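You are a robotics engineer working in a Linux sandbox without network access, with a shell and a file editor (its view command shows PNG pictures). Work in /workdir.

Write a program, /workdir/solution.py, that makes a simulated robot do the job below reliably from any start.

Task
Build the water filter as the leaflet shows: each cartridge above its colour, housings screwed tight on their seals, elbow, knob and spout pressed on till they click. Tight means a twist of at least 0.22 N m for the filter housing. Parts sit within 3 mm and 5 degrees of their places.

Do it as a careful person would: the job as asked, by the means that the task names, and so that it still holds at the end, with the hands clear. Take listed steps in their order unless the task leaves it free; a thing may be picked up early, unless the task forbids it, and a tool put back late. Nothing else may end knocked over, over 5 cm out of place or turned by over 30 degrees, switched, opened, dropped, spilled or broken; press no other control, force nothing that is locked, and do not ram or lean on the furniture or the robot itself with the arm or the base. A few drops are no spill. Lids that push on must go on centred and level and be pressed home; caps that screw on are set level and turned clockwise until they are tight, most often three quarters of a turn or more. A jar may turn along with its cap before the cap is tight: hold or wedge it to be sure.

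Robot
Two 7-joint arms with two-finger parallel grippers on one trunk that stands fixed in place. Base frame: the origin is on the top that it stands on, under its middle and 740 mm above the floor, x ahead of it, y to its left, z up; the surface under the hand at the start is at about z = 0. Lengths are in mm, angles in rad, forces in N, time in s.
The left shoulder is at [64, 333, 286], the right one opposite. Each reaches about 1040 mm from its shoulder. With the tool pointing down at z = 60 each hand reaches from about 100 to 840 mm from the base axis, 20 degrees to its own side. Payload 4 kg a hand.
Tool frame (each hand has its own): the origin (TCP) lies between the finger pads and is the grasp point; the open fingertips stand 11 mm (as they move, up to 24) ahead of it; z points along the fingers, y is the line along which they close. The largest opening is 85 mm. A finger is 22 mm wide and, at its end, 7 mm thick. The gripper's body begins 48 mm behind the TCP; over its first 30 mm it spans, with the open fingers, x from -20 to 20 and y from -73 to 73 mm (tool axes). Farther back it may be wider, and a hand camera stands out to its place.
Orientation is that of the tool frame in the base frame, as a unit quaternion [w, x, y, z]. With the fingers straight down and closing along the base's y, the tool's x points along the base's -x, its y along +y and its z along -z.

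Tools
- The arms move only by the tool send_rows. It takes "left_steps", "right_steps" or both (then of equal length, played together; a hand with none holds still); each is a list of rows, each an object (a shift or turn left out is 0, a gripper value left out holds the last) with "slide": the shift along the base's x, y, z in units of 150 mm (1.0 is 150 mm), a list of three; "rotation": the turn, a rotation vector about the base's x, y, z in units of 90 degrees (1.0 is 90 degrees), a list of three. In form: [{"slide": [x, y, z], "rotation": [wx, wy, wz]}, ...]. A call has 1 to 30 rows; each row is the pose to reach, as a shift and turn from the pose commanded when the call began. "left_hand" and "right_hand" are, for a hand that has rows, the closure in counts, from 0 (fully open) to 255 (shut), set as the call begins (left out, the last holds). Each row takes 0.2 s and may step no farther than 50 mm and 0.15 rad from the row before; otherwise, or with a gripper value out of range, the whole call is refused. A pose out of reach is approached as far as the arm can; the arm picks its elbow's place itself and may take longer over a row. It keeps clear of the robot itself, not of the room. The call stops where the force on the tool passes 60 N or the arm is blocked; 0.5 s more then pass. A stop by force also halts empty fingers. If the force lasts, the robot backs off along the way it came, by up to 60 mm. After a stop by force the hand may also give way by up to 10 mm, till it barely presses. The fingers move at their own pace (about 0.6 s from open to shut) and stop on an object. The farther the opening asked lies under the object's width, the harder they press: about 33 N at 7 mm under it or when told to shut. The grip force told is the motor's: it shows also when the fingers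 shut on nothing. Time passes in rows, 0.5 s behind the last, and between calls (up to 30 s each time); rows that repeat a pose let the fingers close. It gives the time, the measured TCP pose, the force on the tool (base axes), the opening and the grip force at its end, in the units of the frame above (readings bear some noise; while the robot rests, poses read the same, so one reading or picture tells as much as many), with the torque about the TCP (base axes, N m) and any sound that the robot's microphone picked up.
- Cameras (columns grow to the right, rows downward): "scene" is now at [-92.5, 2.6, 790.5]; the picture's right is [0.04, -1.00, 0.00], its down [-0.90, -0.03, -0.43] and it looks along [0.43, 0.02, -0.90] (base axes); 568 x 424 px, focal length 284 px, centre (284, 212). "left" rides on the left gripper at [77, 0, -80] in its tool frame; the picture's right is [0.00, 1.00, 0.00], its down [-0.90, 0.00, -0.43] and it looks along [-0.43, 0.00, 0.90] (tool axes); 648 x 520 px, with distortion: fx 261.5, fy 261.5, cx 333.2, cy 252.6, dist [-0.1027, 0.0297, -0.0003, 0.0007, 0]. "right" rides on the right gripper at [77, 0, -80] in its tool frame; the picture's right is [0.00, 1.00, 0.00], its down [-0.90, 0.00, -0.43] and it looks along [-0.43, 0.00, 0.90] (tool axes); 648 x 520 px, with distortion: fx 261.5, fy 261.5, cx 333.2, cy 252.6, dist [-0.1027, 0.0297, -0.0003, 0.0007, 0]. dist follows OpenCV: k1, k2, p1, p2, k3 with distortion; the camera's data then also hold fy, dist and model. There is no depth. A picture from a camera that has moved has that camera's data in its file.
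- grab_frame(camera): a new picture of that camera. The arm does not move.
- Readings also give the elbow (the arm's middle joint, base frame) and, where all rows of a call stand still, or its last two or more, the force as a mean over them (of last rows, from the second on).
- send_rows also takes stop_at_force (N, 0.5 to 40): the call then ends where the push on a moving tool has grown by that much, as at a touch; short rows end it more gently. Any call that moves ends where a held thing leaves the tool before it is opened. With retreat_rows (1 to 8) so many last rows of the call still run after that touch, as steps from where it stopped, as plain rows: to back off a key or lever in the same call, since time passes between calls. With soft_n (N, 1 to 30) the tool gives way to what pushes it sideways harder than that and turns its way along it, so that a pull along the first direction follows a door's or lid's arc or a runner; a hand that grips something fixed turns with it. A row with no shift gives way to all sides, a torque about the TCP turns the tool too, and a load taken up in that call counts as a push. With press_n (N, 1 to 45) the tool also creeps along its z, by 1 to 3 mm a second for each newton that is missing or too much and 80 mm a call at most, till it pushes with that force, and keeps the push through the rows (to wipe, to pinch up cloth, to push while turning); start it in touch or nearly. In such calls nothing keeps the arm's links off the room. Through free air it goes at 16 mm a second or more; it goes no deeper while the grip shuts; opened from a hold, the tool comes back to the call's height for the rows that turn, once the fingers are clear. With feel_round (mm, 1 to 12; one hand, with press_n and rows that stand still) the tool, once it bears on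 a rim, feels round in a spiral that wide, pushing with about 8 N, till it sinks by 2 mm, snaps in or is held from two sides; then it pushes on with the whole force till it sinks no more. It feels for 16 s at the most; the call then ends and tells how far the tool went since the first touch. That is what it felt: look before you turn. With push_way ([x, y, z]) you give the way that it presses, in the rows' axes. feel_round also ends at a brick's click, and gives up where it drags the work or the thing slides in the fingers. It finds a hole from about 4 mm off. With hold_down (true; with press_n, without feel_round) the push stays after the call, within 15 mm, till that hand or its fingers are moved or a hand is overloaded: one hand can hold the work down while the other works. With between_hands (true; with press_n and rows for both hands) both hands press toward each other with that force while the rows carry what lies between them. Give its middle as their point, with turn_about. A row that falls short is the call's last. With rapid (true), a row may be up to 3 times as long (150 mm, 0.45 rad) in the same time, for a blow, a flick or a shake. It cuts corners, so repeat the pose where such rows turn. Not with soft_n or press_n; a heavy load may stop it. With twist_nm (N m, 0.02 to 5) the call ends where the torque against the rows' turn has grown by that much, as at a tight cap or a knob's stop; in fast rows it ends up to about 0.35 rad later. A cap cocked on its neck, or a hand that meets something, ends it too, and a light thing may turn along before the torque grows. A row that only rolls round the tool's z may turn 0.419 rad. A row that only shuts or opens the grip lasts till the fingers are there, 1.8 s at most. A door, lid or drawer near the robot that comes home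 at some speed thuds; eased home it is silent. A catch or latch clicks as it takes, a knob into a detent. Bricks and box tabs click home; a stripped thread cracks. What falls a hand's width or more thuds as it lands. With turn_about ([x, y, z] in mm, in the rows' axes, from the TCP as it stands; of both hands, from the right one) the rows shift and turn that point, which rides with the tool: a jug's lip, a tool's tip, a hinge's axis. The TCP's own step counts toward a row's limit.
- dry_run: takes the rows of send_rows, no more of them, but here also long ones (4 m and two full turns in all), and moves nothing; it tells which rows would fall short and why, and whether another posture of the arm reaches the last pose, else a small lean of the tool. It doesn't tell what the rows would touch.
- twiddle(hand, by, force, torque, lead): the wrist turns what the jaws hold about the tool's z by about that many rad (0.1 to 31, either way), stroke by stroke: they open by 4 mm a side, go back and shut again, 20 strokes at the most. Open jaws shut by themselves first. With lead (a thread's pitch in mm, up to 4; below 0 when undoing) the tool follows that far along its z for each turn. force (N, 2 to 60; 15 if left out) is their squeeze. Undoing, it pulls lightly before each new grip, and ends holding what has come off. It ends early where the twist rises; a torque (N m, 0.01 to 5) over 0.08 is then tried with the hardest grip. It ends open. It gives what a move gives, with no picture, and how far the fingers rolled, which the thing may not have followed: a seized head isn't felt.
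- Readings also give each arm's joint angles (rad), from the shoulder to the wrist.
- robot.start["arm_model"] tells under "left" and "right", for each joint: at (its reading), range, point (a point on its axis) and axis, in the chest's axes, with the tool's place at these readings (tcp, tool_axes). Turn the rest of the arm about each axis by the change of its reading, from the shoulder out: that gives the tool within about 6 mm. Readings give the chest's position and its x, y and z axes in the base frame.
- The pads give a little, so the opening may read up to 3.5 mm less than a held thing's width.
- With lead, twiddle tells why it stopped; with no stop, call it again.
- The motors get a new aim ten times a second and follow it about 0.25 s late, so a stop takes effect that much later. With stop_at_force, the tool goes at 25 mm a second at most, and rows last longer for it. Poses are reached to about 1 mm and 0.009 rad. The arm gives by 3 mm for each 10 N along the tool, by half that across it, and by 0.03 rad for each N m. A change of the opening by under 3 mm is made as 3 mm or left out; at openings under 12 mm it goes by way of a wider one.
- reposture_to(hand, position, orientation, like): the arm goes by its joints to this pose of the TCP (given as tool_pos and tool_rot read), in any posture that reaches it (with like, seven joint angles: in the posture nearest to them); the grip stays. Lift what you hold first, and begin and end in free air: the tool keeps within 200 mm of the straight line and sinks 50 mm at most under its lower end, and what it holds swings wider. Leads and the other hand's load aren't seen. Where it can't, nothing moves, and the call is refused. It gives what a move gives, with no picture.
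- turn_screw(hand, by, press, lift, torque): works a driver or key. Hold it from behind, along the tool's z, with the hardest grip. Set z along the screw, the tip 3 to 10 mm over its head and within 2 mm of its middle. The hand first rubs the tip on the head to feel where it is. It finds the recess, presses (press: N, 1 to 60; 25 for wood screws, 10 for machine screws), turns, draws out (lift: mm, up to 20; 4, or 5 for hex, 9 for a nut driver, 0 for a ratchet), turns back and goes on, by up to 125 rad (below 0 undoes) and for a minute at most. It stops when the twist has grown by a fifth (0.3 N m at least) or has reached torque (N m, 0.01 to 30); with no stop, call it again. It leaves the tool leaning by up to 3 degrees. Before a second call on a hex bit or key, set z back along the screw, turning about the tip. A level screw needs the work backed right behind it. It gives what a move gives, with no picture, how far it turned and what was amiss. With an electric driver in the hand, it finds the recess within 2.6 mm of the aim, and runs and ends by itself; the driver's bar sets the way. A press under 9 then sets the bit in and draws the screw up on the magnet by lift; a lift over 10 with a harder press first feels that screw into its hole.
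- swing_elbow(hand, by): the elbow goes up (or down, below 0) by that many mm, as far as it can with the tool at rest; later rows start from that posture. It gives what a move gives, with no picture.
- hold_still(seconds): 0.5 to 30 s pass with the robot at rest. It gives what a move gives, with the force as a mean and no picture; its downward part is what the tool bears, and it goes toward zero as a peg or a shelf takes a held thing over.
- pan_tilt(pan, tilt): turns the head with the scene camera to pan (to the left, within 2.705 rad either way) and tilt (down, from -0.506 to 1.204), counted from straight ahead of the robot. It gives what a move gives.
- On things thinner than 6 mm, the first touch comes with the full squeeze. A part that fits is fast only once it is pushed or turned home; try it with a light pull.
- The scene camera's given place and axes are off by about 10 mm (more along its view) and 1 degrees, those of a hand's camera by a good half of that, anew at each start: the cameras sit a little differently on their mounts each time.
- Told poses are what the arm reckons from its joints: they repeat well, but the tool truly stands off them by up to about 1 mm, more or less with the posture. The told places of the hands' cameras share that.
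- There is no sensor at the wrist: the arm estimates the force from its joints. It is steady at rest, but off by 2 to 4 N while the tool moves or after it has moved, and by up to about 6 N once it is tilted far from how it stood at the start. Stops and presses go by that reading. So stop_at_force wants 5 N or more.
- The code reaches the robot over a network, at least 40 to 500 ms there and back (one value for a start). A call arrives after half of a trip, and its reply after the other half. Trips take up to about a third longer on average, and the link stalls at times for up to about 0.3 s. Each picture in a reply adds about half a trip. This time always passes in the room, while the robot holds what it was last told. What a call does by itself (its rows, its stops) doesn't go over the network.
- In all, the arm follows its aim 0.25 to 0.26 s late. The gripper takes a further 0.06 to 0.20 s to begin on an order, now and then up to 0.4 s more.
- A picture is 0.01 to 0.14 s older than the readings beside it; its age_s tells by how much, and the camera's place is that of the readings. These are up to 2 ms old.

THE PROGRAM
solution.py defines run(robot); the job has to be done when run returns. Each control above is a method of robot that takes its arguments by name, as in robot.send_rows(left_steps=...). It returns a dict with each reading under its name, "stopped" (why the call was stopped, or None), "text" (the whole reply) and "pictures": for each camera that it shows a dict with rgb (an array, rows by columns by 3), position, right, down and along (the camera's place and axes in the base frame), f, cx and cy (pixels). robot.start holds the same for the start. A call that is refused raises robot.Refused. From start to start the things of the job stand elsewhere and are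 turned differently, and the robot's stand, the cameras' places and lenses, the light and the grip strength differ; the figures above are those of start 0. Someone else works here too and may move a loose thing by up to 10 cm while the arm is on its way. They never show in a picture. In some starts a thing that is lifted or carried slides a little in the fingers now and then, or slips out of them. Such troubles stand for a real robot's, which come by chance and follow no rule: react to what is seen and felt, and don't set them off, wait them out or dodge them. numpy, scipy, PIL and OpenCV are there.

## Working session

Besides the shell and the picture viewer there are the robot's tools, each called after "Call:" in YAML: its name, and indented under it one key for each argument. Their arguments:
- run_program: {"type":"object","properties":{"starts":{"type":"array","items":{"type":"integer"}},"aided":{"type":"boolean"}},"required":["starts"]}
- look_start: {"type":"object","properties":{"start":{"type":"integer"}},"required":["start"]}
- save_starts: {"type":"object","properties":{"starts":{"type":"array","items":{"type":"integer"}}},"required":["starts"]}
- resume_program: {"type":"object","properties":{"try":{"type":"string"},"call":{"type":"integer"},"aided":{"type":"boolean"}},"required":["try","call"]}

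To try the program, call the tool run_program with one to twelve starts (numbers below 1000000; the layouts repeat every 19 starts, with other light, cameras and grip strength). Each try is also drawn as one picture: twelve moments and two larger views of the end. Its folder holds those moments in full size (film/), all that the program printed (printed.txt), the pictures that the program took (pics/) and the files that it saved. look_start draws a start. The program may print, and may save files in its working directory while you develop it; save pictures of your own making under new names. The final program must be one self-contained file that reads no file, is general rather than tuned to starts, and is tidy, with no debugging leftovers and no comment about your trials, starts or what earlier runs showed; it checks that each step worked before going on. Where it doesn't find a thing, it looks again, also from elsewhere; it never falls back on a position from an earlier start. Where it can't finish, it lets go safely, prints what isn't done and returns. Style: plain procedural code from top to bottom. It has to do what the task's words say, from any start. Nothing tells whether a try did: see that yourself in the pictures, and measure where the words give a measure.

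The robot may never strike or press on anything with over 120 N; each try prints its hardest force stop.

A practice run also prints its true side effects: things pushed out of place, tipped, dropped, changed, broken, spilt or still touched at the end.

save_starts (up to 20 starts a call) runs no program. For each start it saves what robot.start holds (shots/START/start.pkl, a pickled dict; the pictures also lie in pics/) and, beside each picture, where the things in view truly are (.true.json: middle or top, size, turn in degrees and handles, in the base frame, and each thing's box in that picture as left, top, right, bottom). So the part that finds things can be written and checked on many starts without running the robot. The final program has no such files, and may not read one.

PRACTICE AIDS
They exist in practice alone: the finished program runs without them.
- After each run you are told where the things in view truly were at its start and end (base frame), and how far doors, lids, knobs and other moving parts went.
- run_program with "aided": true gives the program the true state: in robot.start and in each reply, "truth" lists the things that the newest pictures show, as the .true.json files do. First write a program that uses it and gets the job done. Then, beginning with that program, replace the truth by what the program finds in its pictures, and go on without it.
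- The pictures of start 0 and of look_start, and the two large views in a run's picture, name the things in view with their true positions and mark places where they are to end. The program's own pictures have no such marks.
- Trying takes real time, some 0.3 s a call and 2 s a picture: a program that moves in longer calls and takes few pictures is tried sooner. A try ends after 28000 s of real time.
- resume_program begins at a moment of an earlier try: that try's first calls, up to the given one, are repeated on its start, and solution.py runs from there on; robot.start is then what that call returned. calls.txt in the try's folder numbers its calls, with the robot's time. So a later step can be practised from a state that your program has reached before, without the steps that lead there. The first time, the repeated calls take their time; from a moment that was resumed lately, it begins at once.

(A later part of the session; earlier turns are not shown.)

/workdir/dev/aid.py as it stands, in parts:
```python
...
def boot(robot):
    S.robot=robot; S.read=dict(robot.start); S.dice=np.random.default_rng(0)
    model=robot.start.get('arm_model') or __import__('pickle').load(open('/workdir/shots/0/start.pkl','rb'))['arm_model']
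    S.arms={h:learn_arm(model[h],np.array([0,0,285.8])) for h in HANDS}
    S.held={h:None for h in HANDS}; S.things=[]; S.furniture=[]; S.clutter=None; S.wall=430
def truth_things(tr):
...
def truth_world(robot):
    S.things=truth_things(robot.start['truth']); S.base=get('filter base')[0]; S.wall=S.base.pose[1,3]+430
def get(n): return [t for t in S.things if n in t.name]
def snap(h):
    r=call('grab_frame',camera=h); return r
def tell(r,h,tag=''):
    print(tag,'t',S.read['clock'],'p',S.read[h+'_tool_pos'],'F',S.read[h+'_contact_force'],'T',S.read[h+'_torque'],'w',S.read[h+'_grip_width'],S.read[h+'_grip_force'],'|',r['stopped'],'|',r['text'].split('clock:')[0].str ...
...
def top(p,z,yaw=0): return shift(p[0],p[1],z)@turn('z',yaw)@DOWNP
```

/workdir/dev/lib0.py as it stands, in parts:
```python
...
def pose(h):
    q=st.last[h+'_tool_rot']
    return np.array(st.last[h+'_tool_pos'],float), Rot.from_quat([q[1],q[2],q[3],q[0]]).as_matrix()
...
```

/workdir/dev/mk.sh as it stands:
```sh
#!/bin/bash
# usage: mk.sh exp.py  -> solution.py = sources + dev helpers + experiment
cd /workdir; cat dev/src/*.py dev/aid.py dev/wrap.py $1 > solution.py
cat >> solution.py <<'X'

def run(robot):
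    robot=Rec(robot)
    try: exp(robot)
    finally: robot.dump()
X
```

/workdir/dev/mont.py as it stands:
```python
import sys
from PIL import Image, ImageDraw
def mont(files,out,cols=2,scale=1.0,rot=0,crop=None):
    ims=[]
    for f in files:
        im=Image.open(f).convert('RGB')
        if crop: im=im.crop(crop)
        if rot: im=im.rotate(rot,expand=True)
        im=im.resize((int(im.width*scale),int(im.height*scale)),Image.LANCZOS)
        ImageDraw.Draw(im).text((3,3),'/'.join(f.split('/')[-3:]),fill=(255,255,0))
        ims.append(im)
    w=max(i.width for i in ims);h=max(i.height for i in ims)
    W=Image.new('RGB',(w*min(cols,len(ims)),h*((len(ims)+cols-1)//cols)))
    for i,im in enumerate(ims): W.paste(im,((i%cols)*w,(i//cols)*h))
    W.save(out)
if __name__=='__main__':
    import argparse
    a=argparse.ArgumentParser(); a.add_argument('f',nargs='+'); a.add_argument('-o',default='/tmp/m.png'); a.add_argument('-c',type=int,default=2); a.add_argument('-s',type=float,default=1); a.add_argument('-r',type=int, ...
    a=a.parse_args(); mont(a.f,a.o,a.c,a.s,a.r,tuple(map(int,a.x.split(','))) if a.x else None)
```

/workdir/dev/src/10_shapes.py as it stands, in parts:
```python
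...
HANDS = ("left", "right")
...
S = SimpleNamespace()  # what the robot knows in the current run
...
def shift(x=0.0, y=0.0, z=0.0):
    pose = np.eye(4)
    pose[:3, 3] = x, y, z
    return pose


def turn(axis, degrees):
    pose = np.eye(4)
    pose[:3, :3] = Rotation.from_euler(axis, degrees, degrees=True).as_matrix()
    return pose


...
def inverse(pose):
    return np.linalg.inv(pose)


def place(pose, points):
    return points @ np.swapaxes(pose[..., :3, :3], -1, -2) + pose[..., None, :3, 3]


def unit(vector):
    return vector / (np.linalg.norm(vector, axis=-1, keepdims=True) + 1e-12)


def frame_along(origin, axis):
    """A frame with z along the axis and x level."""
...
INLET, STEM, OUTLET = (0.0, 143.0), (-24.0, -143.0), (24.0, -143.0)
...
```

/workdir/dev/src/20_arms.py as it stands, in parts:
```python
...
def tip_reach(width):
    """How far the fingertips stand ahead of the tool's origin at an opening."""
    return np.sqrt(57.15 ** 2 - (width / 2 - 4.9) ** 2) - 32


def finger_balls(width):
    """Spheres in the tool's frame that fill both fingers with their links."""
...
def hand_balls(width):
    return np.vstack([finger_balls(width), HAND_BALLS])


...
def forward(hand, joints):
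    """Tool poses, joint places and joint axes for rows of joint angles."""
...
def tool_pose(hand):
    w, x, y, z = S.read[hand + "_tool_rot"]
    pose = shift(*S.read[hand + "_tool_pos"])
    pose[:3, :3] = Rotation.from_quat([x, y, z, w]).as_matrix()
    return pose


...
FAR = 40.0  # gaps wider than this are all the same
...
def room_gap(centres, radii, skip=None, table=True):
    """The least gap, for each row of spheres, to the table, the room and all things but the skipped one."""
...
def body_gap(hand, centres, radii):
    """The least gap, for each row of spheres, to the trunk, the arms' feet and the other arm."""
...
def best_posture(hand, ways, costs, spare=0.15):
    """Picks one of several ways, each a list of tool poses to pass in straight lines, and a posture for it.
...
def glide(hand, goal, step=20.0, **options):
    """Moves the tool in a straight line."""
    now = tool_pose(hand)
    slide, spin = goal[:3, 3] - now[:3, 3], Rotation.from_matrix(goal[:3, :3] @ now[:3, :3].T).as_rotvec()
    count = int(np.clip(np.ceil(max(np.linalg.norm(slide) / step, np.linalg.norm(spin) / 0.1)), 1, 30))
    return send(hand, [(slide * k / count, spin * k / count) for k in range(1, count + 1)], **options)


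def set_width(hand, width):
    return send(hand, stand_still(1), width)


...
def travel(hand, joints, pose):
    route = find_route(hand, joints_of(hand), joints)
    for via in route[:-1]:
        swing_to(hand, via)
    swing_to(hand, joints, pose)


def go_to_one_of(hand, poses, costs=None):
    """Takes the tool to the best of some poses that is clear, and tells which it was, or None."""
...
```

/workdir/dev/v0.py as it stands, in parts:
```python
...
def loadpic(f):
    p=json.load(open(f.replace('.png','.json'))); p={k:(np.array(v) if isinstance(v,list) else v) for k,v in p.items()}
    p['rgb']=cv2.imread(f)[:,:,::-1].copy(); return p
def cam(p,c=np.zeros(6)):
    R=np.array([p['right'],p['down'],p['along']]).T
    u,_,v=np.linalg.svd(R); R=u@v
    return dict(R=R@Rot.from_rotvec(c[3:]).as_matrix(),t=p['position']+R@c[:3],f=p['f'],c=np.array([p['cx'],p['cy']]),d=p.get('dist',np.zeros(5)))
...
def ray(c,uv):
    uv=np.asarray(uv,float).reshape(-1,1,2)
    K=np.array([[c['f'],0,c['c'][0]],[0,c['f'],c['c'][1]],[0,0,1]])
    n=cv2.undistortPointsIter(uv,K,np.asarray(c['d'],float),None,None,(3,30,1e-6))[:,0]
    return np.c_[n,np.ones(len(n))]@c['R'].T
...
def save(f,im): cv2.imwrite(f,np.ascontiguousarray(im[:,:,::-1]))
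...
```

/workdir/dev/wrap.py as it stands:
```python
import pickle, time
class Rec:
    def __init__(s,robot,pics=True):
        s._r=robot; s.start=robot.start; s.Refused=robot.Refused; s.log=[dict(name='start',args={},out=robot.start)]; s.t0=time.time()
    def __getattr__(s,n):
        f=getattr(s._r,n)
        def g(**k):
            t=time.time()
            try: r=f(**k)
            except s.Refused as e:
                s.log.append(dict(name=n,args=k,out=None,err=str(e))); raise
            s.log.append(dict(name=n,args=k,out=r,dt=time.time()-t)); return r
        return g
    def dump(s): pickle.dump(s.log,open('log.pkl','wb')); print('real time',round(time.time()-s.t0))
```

View /tmp/a.png

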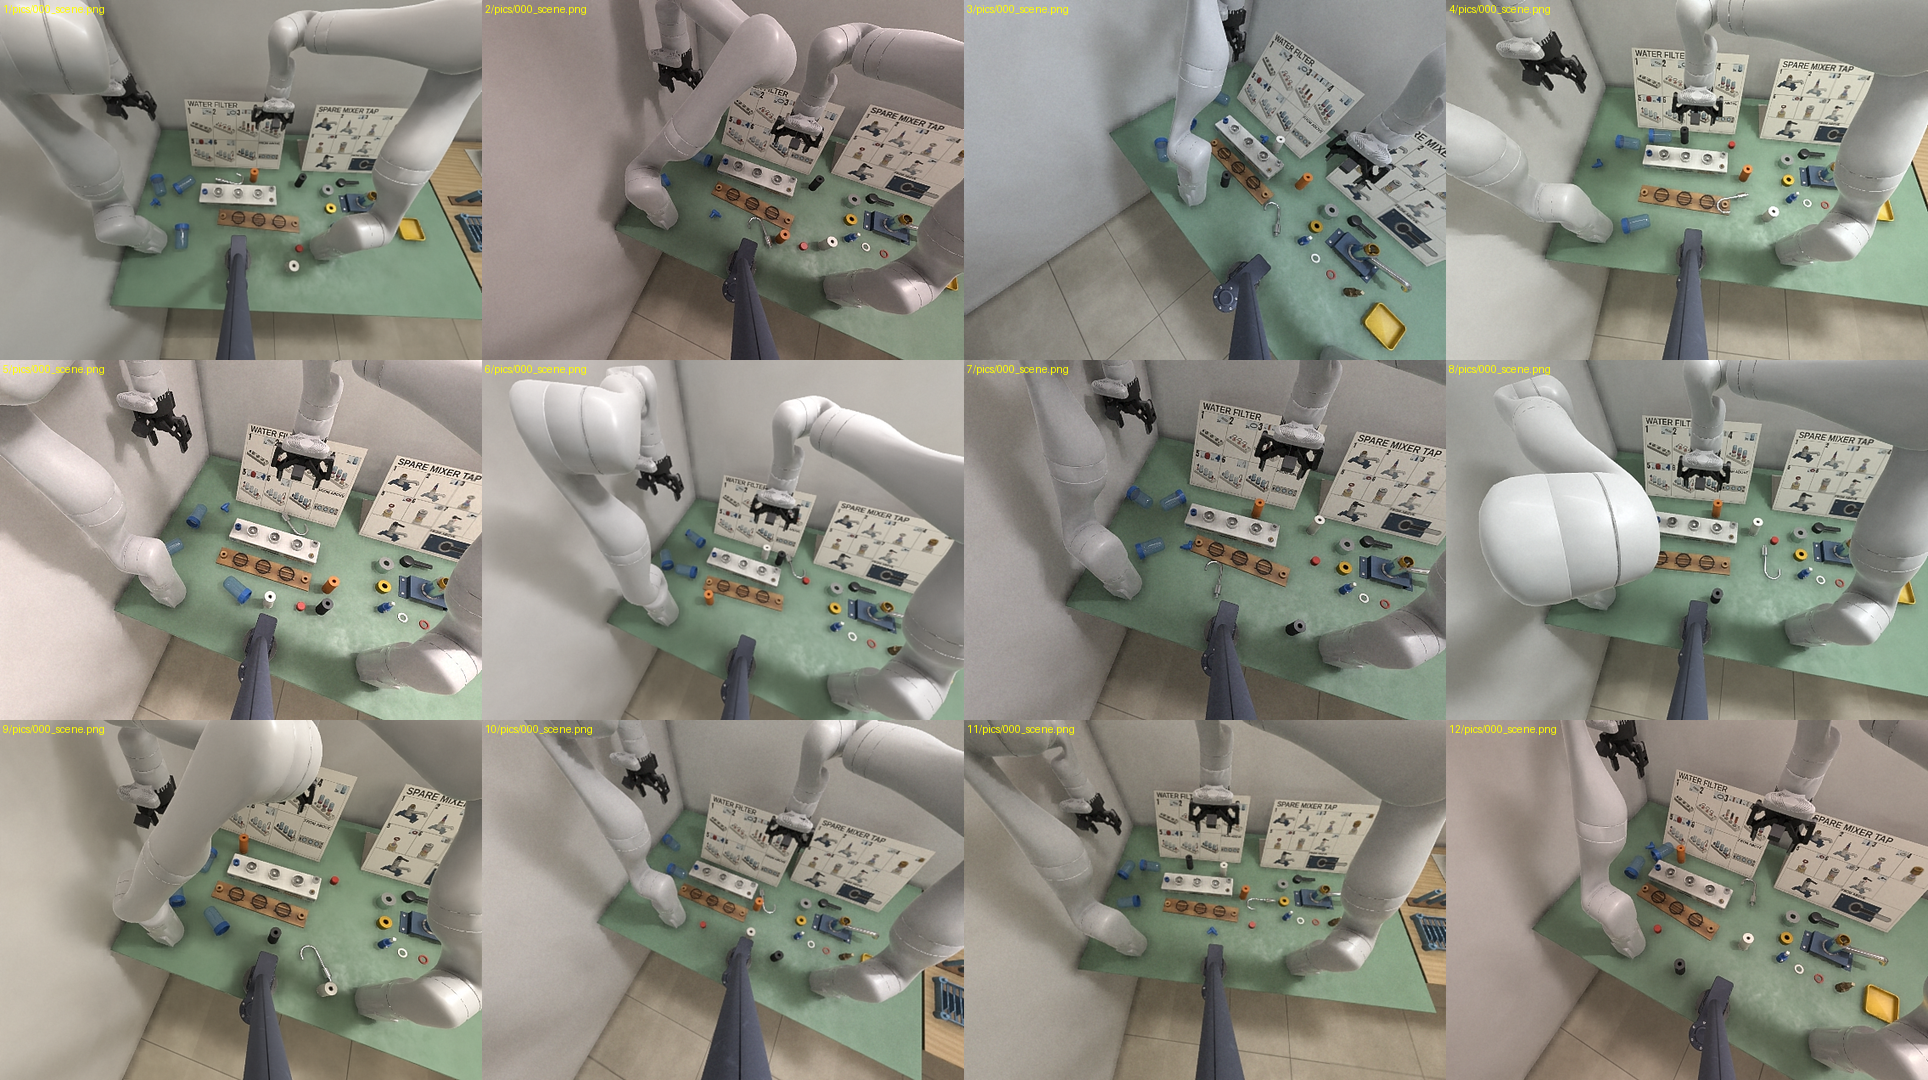

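```bash
cd /workdir; cat > dev/src/40_plan.py <<'E'
# ---------------------------------------------------------------- choosing grips

ROUND = ("seal", "cartridge", "housing", "knob")
RISE = {"seal": 35, "cartridge": 40, "housing": 105, "knob": 35, "elbow": 35, "spout": 35}  # start of the way down
# Ways to take a part: the point on it (x, z), how far the tips pass that point, the width there,
# the fingers' tilts from its axis, the hand's turns round its axis, and a cost.
ALL_ROUND = tuple(range(0, 360, 30))
TAKES = {
    "seal": [((0, 2.5), 2.2, 5, (0,), ALL_ROUND, 0)],
    "cartridge": [((0, 68), 14, 33, (0, 20), ALL_ROUND, 0), ((0, 60), 12, 33, (40, 55, 70, 90), ALL_ROUND, 0)],
    "housing": [((0, 76), 13, 49, (0,), ALL_ROUND, 0),
                ((0, 62), 12, 49, (35, 45, 60, 75), ALL_ROUND + (75, 105, 255, 285), 0),
                ((0, 48), 13, 49, (90,), ALL_ROUND + (75, 105, 255, 285), 0)],
    "knob": [((0, 14), 8, 26, (0, 20), ALL_ROUND, 0), ((0, 14), 4, 26, (45, 60), ALL_ROUND, 0.5),
             ((0, 12), 8, 26, (90,), ALL_ROUND, 1)],
    "elbow": [((8.75, 32.5), 12, 34.5, (0,), (90, 270), 0), ((0, 30), 10, 17, (0,), (0, 180), 0.5),
              ((8.75, 32.5), 2, 34.5, (45,), (90, 270), 0), ((8.75, 32.5), 3.5, 34.5, (65,), (90, 270), 0),
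              ((8.75, 32.5), 6.5, 34.5, (90,), (90, 270), 0)],
    "spout": [((0, 30), 4, 22, (45,), (90, 270), 0), ((0, 30), 5, 22, (60,), (90, 270), 0),
              ((0, 30), 7, 22, (75,), (90, 270), 0), ((0, 28), 8.5, 22, (90,), (90, 270), 0),
              ((0, 30), 8, 22, (50, 70), (0, 30, 60, 120, 150, 210, 240, 300, 330), 1)],
}


def grip_families(kind):
    """Lists of grips; those in one list differ only by a turn round a round part's axis."""
    families = []
    for (x, z), bite, width, tilts, turns, cost in TAKES[kind]:
        for tilt in tilts:
            for flip in (0, 180) if tilt or kind == "seal" else (0,):
                hold = (turn("z", 0) @ shift(y=22.5 * (kind == "seal")) @ turn("y", 180 - tilt) @ turn("z", flip)
                        @ shift(z=bite - tip_reach(width)))
                grips = [SimpleNamespace(tool=shift(x, 0, z) @ turn("z", a) @ hold, width=width, tilt=tilt,
                                         cost=cost + tilt / 45) for a in turns]
                families += [grips] if kind in ROUND else [[grip] for grip in grips]
    return sorted(families, key=lambda grips: grips[0].cost)


def back(tools, distance):
    return tools @ shift(z=-distance)


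def grip_gap(hand, thing, tools, width, opening):
    """The least gap round the hand as it comes to these poses, or leaves them, with that opening."""
    if thing.kind == "seal":
        tools = shift(z=5) @ tools
    wide, shut = hand_balls(opening), finger_balls(width)
    floor = np.minimum(*[(place(tools, balls[:, :3])[..., 2] - balls[:, 3]).min(-1) for balls in (wide, shut)])
    gap = np.where(floor > 1, FAR, -1.0)
    for distance in (0, 20, 45):
        alive = np.flatnonzero(gap > 0)
        if len(alive):
            centres = place(back(tools[alive], distance), wide[:, :3])
            gap[alive] = np.minimum.reduce([gap[alive], room_gap(centres, wide[:, 3], thing, table=False),
                                            body_gap(hand, centres, wide[:, 3]) - 8])
    return gap


def choose_pick(hand, thing, pose, grips):
    """The best of these grips on a part that rests at this pose."""
    tools = pose @ np.array([grip.tool for grip in grips])
    width, lying = grips[0].width, abs(pose[2, 2]) < 0.7
    allowed = (tools[:, 2, 2] < 0.1) & (np.abs(tools[:, 2, 1]) < (0.3 if lying else 0.2))
    costs, openings = np.full(len(grips), np.inf), np.zeros(len(grips))
    for spare, extra in ((13, 0),) if thing.kind == "seal" else ((24, 0), (15, 0.5), (9, 1.5)):
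        if allowed.any():
            gap = np.full(len(grips), -1.0)
            gap[allowed] = grip_gap(hand, thing, tools[allowed], width, width + spare)
            cost = np.where(gap > 1.5, extra + 0.3 * np.maximum(10 - gap, 0) + 3 * np.abs(tools[:, 2, 1]), np.inf)
            openings[cost < costs] = width + spare
            costs = np.minimum(costs, cost)
    clear = np.flatnonzero(np.isfinite(costs))
    found = len(clear) and best_posture(hand, [[back(t, 50), t, shift(z=50) @ t] for t in tools[clear]], costs[clear])
    if not found:
        return None
    best = clear[found[0]]
    return SimpleNamespace(hand=hand, grip=grips[best], tool=tools[best], opening=openings[best], joints=found[1],
                           cost=found[2] + grips[best].cost)


def choose_put(hand, thing, in_hand, width, targets, costs):
    """The best of these target poses for a part that the hand holds in this way."""
    tools = np.array(targets) @ inverse(in_hand)
    gap = np.full(len(tools), -1.0)
    allowed = tools[:, 2, 2] < 0.1
    if allowed.any():
        gap[allowed] = grip_gap(hand, thing, tools[allowed], width, width + 9)
    clear = np.flatnonzero(gap > 1.5)
    ways = [[shift(z=RISE[thing.kind]) @ t, t, back(t, 50)] for t in tools[clear]]
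    found = len(clear) and best_posture(hand, ways, np.array(costs)[clear] + 0.3 * np.maximum(10 - gap[clear], 0))
    if not found:
        return None
    best = clear[found[0]]
    return SimpleNamespace(index=best, target=targets[best], joints=found[1], cost=found[2])


def choose_move(thing, pose, targets, costs=None, hands=HANDS, steepest=90):
    """The cheapest way for one hand to take a part from this pose to one of the targets."""
    costs = np.zeros(len(targets)) if costs is None else costs
    best = None
    for grips in grip_families(thing.kind):
        if grips[0].tilt > steepest or best and grips[0].cost + 1.5 > best.cost:
            continue
        for hand in hands:
            pick = choose_pick(hand, thing, pose, grips)
            put = pick and choose_put(hand, thing, inverse(pick.grip.tool), pick.grip.width, targets, costs)
            if put and (not best or pick.cost + put.cost < best.cost):
                best = SimpleNamespace(pick=pick, put=put, cost=pick.cost + put.cost)
    return best


def turned_round(pose, step=30):
    return [pose @ turn("z", a) for a in range(0, 360, step)]


E
cat >> dev/aid.py <<'E'
def tpose(r,t):
    c=[u for u in truth_things(r['truth']) if u.name==t.name]
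    return c
def tru(h,n): return tr(snap(h),n)
def do_pick(t,p):
    h=p.hand; set_width(h,p.opening); travel(h,p.joints,back(p.tool,50)); glide(h,p.tool,10)
    tell(set_width(h,0),h,'grip'); t.in_hand=inverse(tool_pose(h))@t.pose; t.pose=None; S.held[h]=t
    glide(h,shift(z=60)@p.tool,10); print(tru(h,t.name))
def do_hover(t,h,put):
    tool=put.target@inverse(t.in_hand); travel(h,put.joints,shift(z=RISE[t.kind])@tool); print('hover',tru(h,t.name)); return tool
def do_release(t,h,target,w):
    set_width(h,w); t.pose=target; S.held[h]=None; glide(h,back(tool_pose(h),50),10); print('released',tru(h,t.name))
def show(m): print('plan',m.pick.hand,'tilt',m.pick.grip.tilt,'z',m.pick.tool[:3,2],'x',m.pick.tool[:3,0],'open',m.pick.opening,'cost',round(m.pick.cost,1),round(m.put.cost,1),'put z',(m.put.target@m.pick.grip.tool)[:3,2]) if m else print('no plan')
E
cat > dev/t1.py <<'E'
import glob,pickle,time,json,sys
src=''.join(open(f).read() for f in sorted(glob.glob('/workdir/dev/src/*.py')))+open('/workdir/dev/aid.py').read()
exec(src)
class R: pass
def load(n):
    r=R(); r.start=pickle.load(open(f'/workdir/shots/{n}/start.pkl','rb'))
    tr={}
    for c in ('scene','left','right'):
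        for t in json.load(open(f'/workdir/shots/{n}/pics/000_{c}.true.json'))['things']: tr[(t['name'],tuple(t['centre']))]=t
    r.start['truth']=list(tr.values()); boot(r); truth_world(r); return r
E
cat > /tmp/t.py <<'E'
exec(open('/workdir/dev/t1.py').read())
load(0); B=S.base.pose
for h,q in (('left',[0,0.1,0,0.3,0,0.3,0]),('right',[0,0.1,0,0.3,0,0.3,0])): S.read[h+'_joint angles']=q; print(forward(h,np.array(q))[0][0][:3,3], S.arms[h].limits)
for t in S.things:
    if t.kind in TAKES:
        tg={'seal':turned_round(B@shift(0,0,51)),'cartridge':turned_round(B@shift(0,0,34)),'housing':turned_round(B@shift(0,0,40)),'knob':turned_round(B@shift(*STEM,38)),'elbow':turned_round(get('board')[0].pose@shift(0,150,11)),'spout':[B@shift(*OUTLET,37)@turn('z',180)]}[t.kind]
        t0=time.time(); m=choose_move(t,t.pose,tg); print(t.name,t.pose[:3,3],round(time.time()-t0,1),end=' '); show(m)
E
python3 /tmp/t.py
```

```text
[ 423.89  328.71 1230.77] [[-3.05  3.05]
 [-2.2   2.2 ]
 [-3.05  3.05]
 [ 0.03  2.53]
 [-3.05  3.05]
 [-2.04  2.04]
 [-3.05  3.05]]
[ 423.76 -328.73 1230.78] [[-3.05  3.05]
 [-2.2   2.2 ]
 [-3.05  3.05]
 [ 0.03  2.53]
 [-3.05  3.05]
 [-2.04  2.04]
 [-3.05  3.05]]
housing seal [253.  78.  16.] 1.0 plan right tilt 0 z [-0. -0. -1.] x [ 0.5   0.87 -0.  ] open 18.0 cost 2.2 1.9 put z [-0. -0. -1.]
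sediment cartridge [ 411. -310.    0.] 0.4 plan right tilt 0 z [-0.  0. -1.] x [ 1. -0. -0.] open 57.0 cost 1.0 0.7 put z [-0. -0. -1.]
housing seal [254.  -7.  16.] 1.1 plan left tilt 0 z [ 0. -0. -1.] x [ 0.5  -0.87  0.  ] open 18.0 cost 2.1 1.8 put z [ 0. -0. -1.]
carbon cartridge [97. 16.  0.] 0.3 no plan
housing seal [255. -92.  16.] 0.7 plan left tilt 0 z [ 0. -0. -1.] x [ 0.5  -0.87  0.  ] open 18.0 cost 2.2 1.8 put z [ 0. -0. -1.]
mineral cartridge [ 263. -244.    0.] 0.3 plan left tilt 0 z [-0.  0. -1.] x [ 0.5  -0.87 -0.  ] open 57.0 cost 0.9 0.7 put z [-0.  0. -1.]
filter housing [391.06 372.6   27.61] 0.5 no plan
filter housing [352.98 215.73  27.61] 0.7 plan right tilt 90 z [ 0.01 -0.03 -1.  ] x [-0.17  0.98 -0.03] open 73.0 cost 3.0 3.8 put z [ 0.87 -0.5   0.  ]
filter housing [242.21 257.14  27.61] 0.4 plan right tilt 90 z [ 0.   -0.03 -1.  ] x [-0.07  1.   -0.03] open 73.0 cost 3.0 3.8 put z [ 0.87 -0.5   0.  ]
inlet elbow [169.25 -70.75   8.5 ] 0.3 no plan
valve knob [ 473. -189.    0.] 0.5 plan left tilt 0 z [-0.  0. -1.] x [ 1. -0. -0.] open 50.0 cost 1.0 0.8 put z [-0.  0. -1.]
swivel spout [ 430.   -188.09   12.4 ] 0.2 no plan
```

```bash
cd /workdir; python3 - <<'E'
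import json,glob,numpy as np
out=[]
for f in sorted(glob.glob('runs/00[2346]*/pics/*_[lr]*.json')):
    d=json.load(open(f)); p=np.array(d['position']); v=np.array([60,0,80])-p
    c=v@np.array(d['along'])/np.linalg.norm(v)
    if c>0.7 and np.linalg.norm(v)<450: print(f,p,round(c,2))
E
```

```text
runs/006_start14/pics/031_right.json [357.4 -60.3 360.6] 0.98
```

```bash
cd /workdir; cat > dev/e3.py <<'E'
def exp(robot):
    boot(robot); truth_world(robot); h='right'
    def look(eye,at,roll=0):
        z=unit(np.array(at,float)-eye); P=frame_along(eye,z)
        return [P@turn('z',r)@turn('y',25.4)@shift(-77,0,80) for r in range(0,360,45)]
    for eye in ((190,-170,200),(260,0,230),(90,-190,180),(200,160,230)):
        k=go_to_one_of(h,look(np.array(eye,float),(50,0,70))); print(k); snap(h)
    for yaw in (0,90,180,-90):
        k=go_to_one_of(h,[top((200,16),130,yaw)])
        if k is None: print('none',yaw); continue
        for z in (130,75):
            rows=[{'slide':[0,0,(z-130)/150]}]+[{'slide':[-d/150,0,(z-130)/150]} for d in range(40,180,10)]
            r=robot.dry_run(right_steps=rows); print(yaw,z,r['text'][:420])
E
bash dev/mk.sh dev/e3.py
```

```text
(no output)
```

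Call:
run_program:
  starts: [0]
  aided: true

```text
start 0: the program ran to its end; ended at 73 s after 26 calls; force stops 0; side effects: none; picture: runs/011_start0/film.png
truly, at the start (base frame, mm): housing seal middle [253.0, 78.0, 19.0], turned -89.0 degrees; sediment cartridge middle [411.0, -310.0, 40.0], turned 155.0 degrees; housing seal middle [254.0, -7.0, 19.0], turned -89.0 degrees; carbon cartridge middle [97.0, 16.0, 40.0], turned 74.0 degrees; housing seal middle [255.0, -92.0, 19.0], turned -89.0 degrees; mineral cartridge middle [263.0, -244.0, 40.0], turned -15.0 degrees; filter housing middle [437.0, 371.0, 26.0], turned -2.0 degrees; filter housing middle [345.0, 261.0, 26.0], turned 100.0 degrees; filter housing middle [239.0, 303.0, 26.0], turned 94.0 degrees; inlet elbow middle [169.0, -48.0, 8.0], turned 158.0 degrees; valve knob middle [473.0, -189.0, 12.0], turned 31.0 degrees; swivel spout middle [452.0, -253.0, 9.0], turned -77.0 degrees; filter base middle [365.0, 10.0, 25.0], turned -90.0 degrees; seal board middle [254.0, -7.0, 12.0], turned -89.0 degrees; filter leaflet middle [610.0, 123.0, 133.0], turned -87.0 degrees; tap cover middle [400.0, -385.0, 19.0], turned -90.0 degrees
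truly, at the end (base frame, mm): housing seal middle [253.0, 78.0, 19.0], turned -89.0 degrees; sediment cartridge middle [411.0, -310.0, 40.0], turned 155.0 degrees; housing seal middle [254.0, -7.0, 19.0], turned -89.0 degrees; carbon cartridge middle [97.0, 16.0, 40.0], turned 74.0 degrees; housing seal middle [255.0, -92.0, 19.0], turned -89.0 degrees; mineral cartridge middle [263.0, -244.0, 40.0], turned -15.0 degrees; filter housing middle [437.0, 371.0, 26.0], turned -2.0 degrees; filter housing middle [345.0, 261.0, 26.0], turned 100.0 degrees; filter housing middle [239.0, 303.0, 26.0], turned 94.0 degrees; inlet elbow middle [169.0, -48.0, 8.0], turned 158.0 degrees; valve knob middle [473.0, -189.0, 12.0], turned 31.0 degrees; swivel spout middle [452.0, -253.0, 9.0], turned -77.0 degrees; seal board middle [254.0, -7.0, 12.0], turned -89.0 degrees; filter base middle [365.0, 10.0, 25.0], turned -90.0 degrees; filter leaflet middle [610.0, 123.0, 133.0], turned -87.0 degrees; new tap cartridge middle [243.0, -395.0, 37.0], turned -90.0 degrees
0
3
None
5
0 130 right hand would fall short: row 11, 12, 13, 14, 15 (row 11: the arm would meet the robot's body; short by 11.0 mm and 0.0 rad; no clear posture reaches the last pose from here; it does with the tool turned by [-0.192, 0.192, 0.0] rad about the base axes)
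0 75 right hand would fall short: row 9, 10, 11, 12, 13, 14, 15 (row 9: the arm would meet the robot's body; short by 5.0 mm and 0.0 rad; no clear posture reaches the last pose from here)
90 130 right hand would fall short: row 11, 12, 13, 14, 15 (row 11: the arm would meet the robot's body; short by 5.0 mm and 0.0 rad; no clear posture reaches the last pose from here)
90 75 right hand would fall short: row 10, 11, 12, 13, 14, 15 (row 10: the arm would meet the robot's body; short by 9.0 mm and 0.0 rad; no clear posture reaches the last pose from here)
180 130 right hand would fall short: row 14, 15 (row 14: the arm would meet the robot's body; short by 4.0 mm and 0.0 rad; no clear posture reaches the last pose from here; it does with the tool turned by [-0.262, 0.0, 0.0] rad about the base axes)
180 75 right hand would fall short: row 13, 14, 15 (row 13: the arm would meet the robot's body; short by 7.0 mm and 0.0 rad; no clear posture reaches the last pose from here)
-90 130 right hand would fall short: row 11, 12, 13, 14, 15 (row 11: the arm would meet the robot's body; short by 6.0 mm and 0.0 rad; no clear posture reaches the last pose from here)
-90 75 right hand would fall short: row 10, 11, 12, 13, 14, 15 (row 10: the arm would meet the robot's body; short by 10.0 mm and 0.0 rad; no clear posture reaches the last pose from here)
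real time 22
```

```bash
cd /workdir; python3 dev/mont.py $(ls runs/011_start0/pics/*right.png | tail -4) -c 2 -s 1.1 -o /tmp/a.png
```

```text
(no output)
```

View /tmp/a.png

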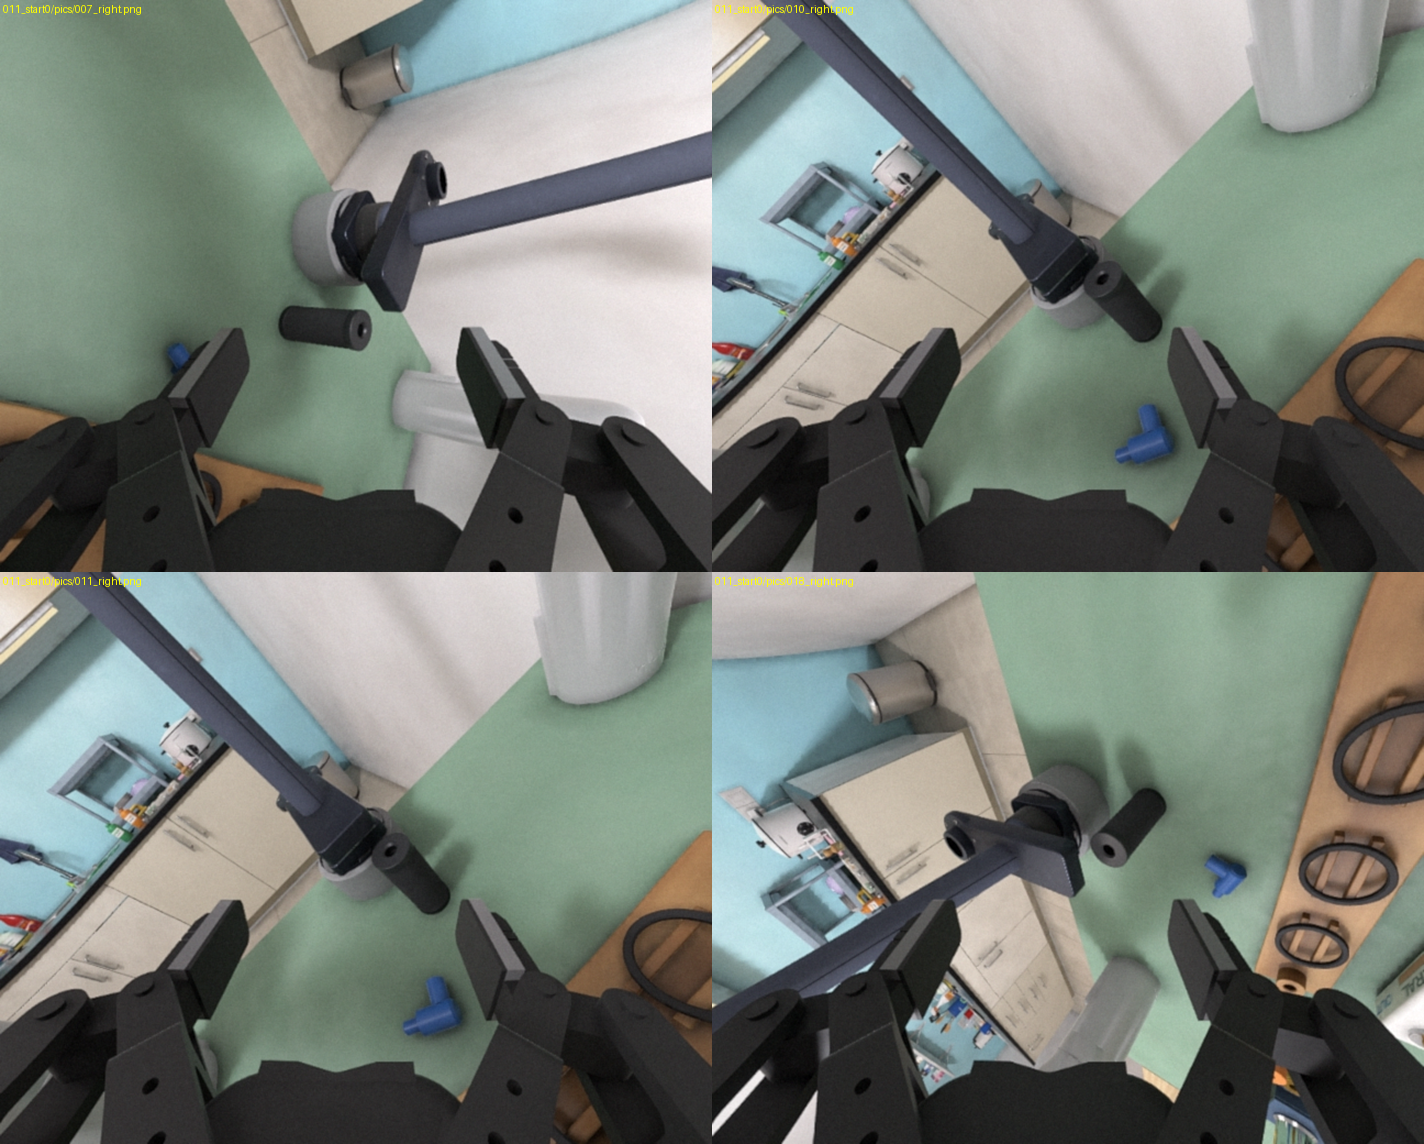

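```bash
cd /workdir; cat dev/v0.py; python3 - <<'E'
from PIL import Image
ims=[Image.open(f'runs/011_start0/pics/{n}_right.png').crop(b).resize((720,720),Image.BICUBIC) for n,b in (('007',(250,130,430,310)),('010',(230,160,410,340)),('018',(200,150,380,330)))]
W=Image.new('RGB',(2160,720))
for i,m in enumerate(ims): W.paste(m.point(lambda v:min(255,int(255*(v/255)**0.6))),(720*i,0))
W.save('/tmp/a.png')
E
```

```text
import numpy as np, cv2, pickle, json
from scipy.spatial.transform import Rotation as Rot
from scipy.optimize import least_squares
np.set_printoptions(precision=2,suppress=True,linewidth=170)
def loadpic(f):
    p=json.load(open(f.replace('.png','.json'))); p={k:(np.array(v) if isinstance(v,list) else v) for k,v in p.items()}
    p['rgb']=cv2.imread(f)[:,:,::-1].copy(); return p
def cam(p,c=np.zeros(6)):
    R=np.array([p['right'],p['down'],p['along']]).T
    u,_,v=np.linalg.svd(R); R=u@v
    return dict(R=R@Rot.from_rotvec(c[3:]).as_matrix(),t=p['position']+R@c[:3],f=p['f'],c=np.array([p['cx'],p['cy']]),d=p.get('dist',np.zeros(5)))
def proj(c,P):
    q=(np.asarray(P,float)-c['t'])@c['R']; x=q[...,0]/q[...,2]; y=q[...,1]/q[...,2]
    k1,k2,p1,p2,k3=c['d']; r=x*x+y*y; s=1+k1*r+k2*r*r
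    return np.stack([x*s+2*p1*x*y+p2*(r+2*x*x),y*s+p1*(r+2*y*y)+2*p2*x*y],-1)*c['f']+c['c']
def ray(c,uv):
    uv=np.asarray(uv,float).reshape(-1,1,2)
    K=np.array([[c['f'],0,c['c'][0]],[0,c['f'],c['c'][1]],[0,0,1]])
    n=cv2.undistortPointsIter(uv,K,np.asarray(c['d'],float),None,None,(3,30,1e-6))[:,0]
    return np.c_[n,np.ones(len(n))]@c['R'].T
def onz(c,uv,z):
    d=ray(c,uv); return c['t']+d*((z-c['t'][2])/d[:,2])[:,None]
def rect(p,c,x0,x1,y0,y1,z,s=3):
    X,Y=np.meshgrid(np.arange(x1,x0,-1/s),np.arange(y1,y0,-1/s),indexing='ij')
    uv=proj(c,np.stack([X,Y,X*0+z],-1)).astype(np.float32)
    return cv2.remap(p['rgb'],uv[...,0],uv[...,1],cv2.INTER_CUBIC)
def save(f,im): cv2.imwrite(f,np.ascontiguousarray(im[:,:,::-1]))
def samp(im,uv):
    sh=uv.shape[:-1]; uv=uv.reshape(len(uv),-1,2).astype(np.float32)
    o=cv2.remap(im,uv[...,0],uv[...,1],cv2.INTER_LINEAR,borderMode=cv2.BORDER_REPLICATE)
    return o.reshape(sh+im.shape[2:])
def ring(c,r,z,n=48):
    a=np.arange(n)*2*np.pi/n
    return np.c_[c[0]+r*np.cos(a),c[1]+r*np.sin(a),np.full(n,z)]
def lathe(c,prof,n=48): return np.vstack([ring(c,r,z,n) for r,z in prof])
def outline(c,P,sp=3):
    q=(P-c['t'])@c['R']
    if q[:,2].min()<15: return None
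    n=(q[:,:2]/q[:,2:]).astype(np.float32)
    h=cv2.convexHull(n*100,returnPoints=False)[:,0]; j=np.roll(h,-1)
    L=np.linalg.norm(n[j]-n[h],axis=1)*c['f']; cum=np.r_[0,np.cumsum(L)]
    m=int(np.clip(cum[-1]/sp,8,600)); s=(np.arange(m)+.5)*cum[-1]/m
    k=np.searchsorted(cum,s)-1; lam=(s-cum[k])/L[k]
    a,b=h[k],j[k]
    lam=lam*q[a,2]/(lam*q[a,2]+(1-lam)*q[b,2])
    X=P[a]+(P[b]-P[a])*lam[:,None]
    uv=proj(c,X); t=proj(c,X+1e-3*(P[b]-P[a]))-uv; t/=np.linalg.norm(t,axis=1)[:,None]+1e-12
    qq=(X-c['t'])@c['R']; ok=np.hypot(qq[:,0],qq[:,1])/qq[:,2]<1.9
    return dict(a=a,b=b,lam=lam,uv=uv,n=np.c_[t[:,1],-t[:,0]],ok=ok&(uv[:,0]>3)&(uv[:,0]<644)&(uv[:,1]>3)&(uv[:,1]<516))
def findedge(ch,uv,n,w,pol=1):
    s=np.arange(-w-1.5,w+1.51,.5); t=np.c_[-n[:,1],n[:,0]]
    pr=sum(samp(ch,uv[:,None]+s[None,:,None]*n[:,None]+k*t[:,None]) for k in (-1,0,1))/3
    g=(pr[:,:-4]-pr[:,4:]); s=s[2:-2]
    g=np.linalg.norm(g,axis=2) if g.ndim==3 else (g*pol if pol else abs(g))
    k=np.argmax((g*np.exp(-.5*(s/w)**2))[:,1:-1],1)+1; r=np.arange(len(k))
    for _ in range(2): k=np.clip(k+np.where(g[r,k+1]>g[r,k],1,np.where(g[r,k-1]>g[r,k],-1,0)),1,len(s)-2)
    a,b,c=g[r,k-1],g[r,k],g[r,k+1]
    return s[k]+.5*np.clip(.5*(a-c)/np.minimum(a-2*b+c,-1e-9),-1,1),b
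```

View /tmp/a.png

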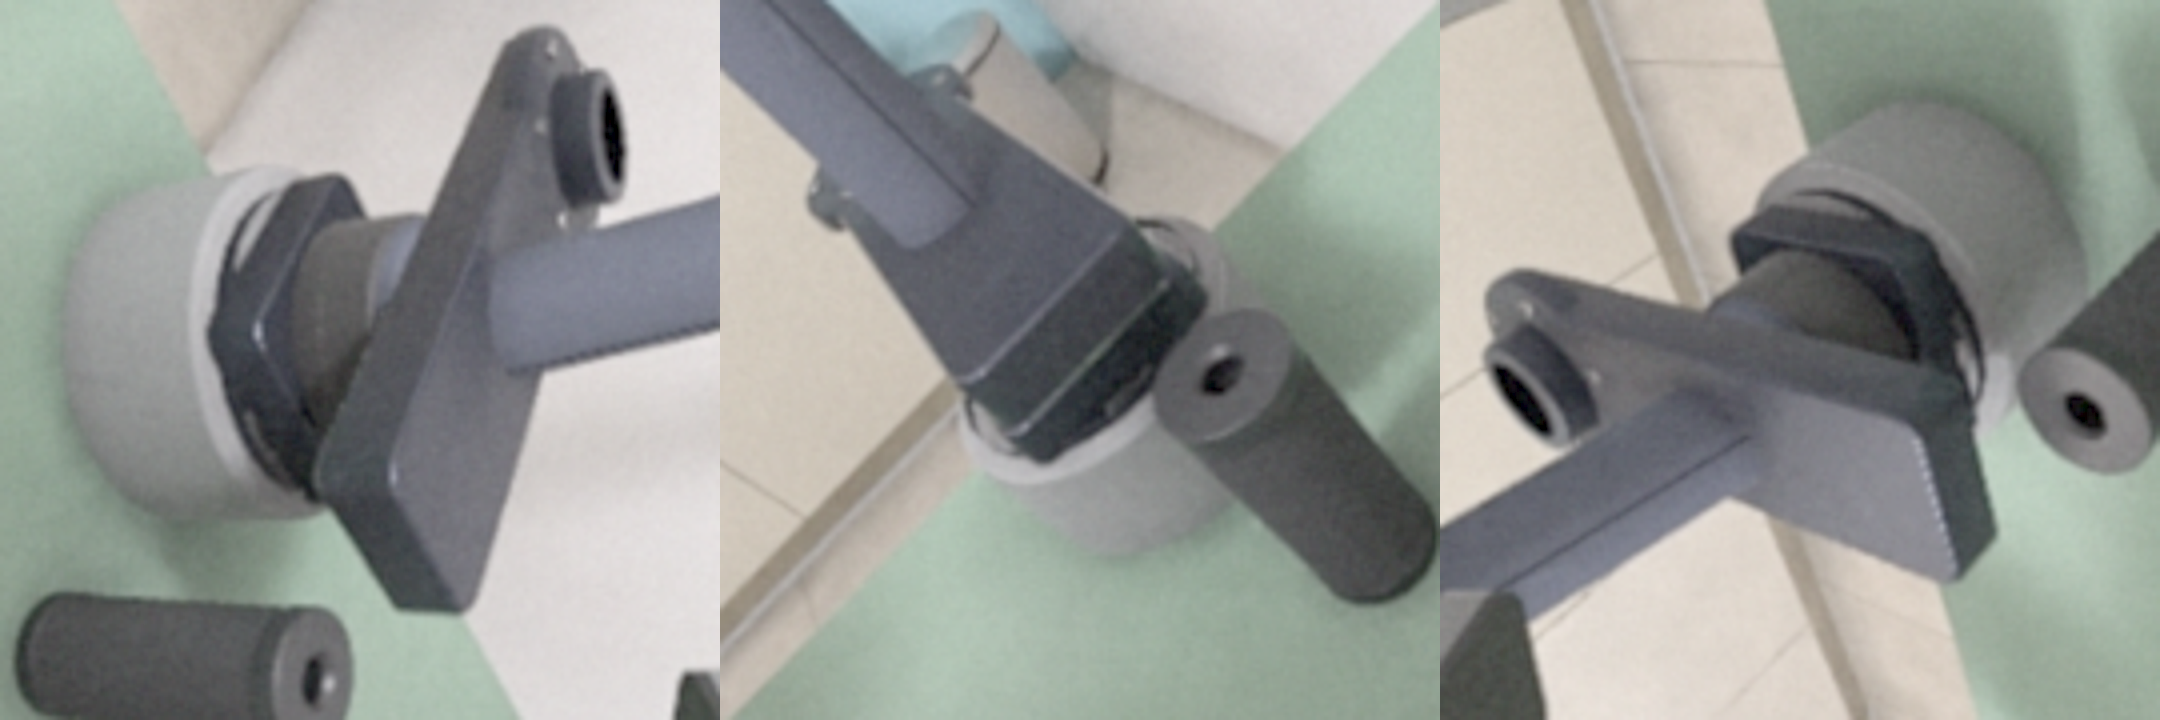

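```bash
cd /workdir; cat > /tmp/t.py <<'E'
exec(open('dev/v0.py').read())
C={n:cam(loadpic(f'runs/011_start0/pics/{n}_right.png'),np.array([6.87,5.67,3.45,.0211,-.0036,.009])) for n in ('007','010','018')}
O={'007':(250,130,0),'010':(230,160,720),'018':(200,150,1440)}
def tri(**k):
    A=np.zeros((3,3)); b=np.zeros(3)
    for n,(u,v) in k.items():
        n=n[1:]; d=ray(C[n],[(u-O[n][2])/4+O[n][0]-.4,v/4+O[n][1]-.4])[0]; d/=np.linalg.norm(d); M=np.eye(3)-np.outer(d,d); A+=M; b+=M@C[n]['t']
    return np.linalg.solve(A,b)
print('top front right',tri(_007=(393,485),_010=(970,385),_018=(1952,578)))
print('top front left',tri(_007=(465,608),_010=(1125,222),_018=(1912,428)))
print('bot front right',tri(_007=(322,485),_010=(1012,435),_018=(1995,535)))
print('cart top',tri(_007=(315,683),_010=(1222,375),_018=(2085,412)))
E
python3 /tmp/t.py
```

```text
top front right [ 68.9  -20.99 106.2 ]
top front left [ 68.31  25.41 106.12]
bot front right [ 69.36 -22.32  89.57]
cart top [94.79 17.36 79.36]
```

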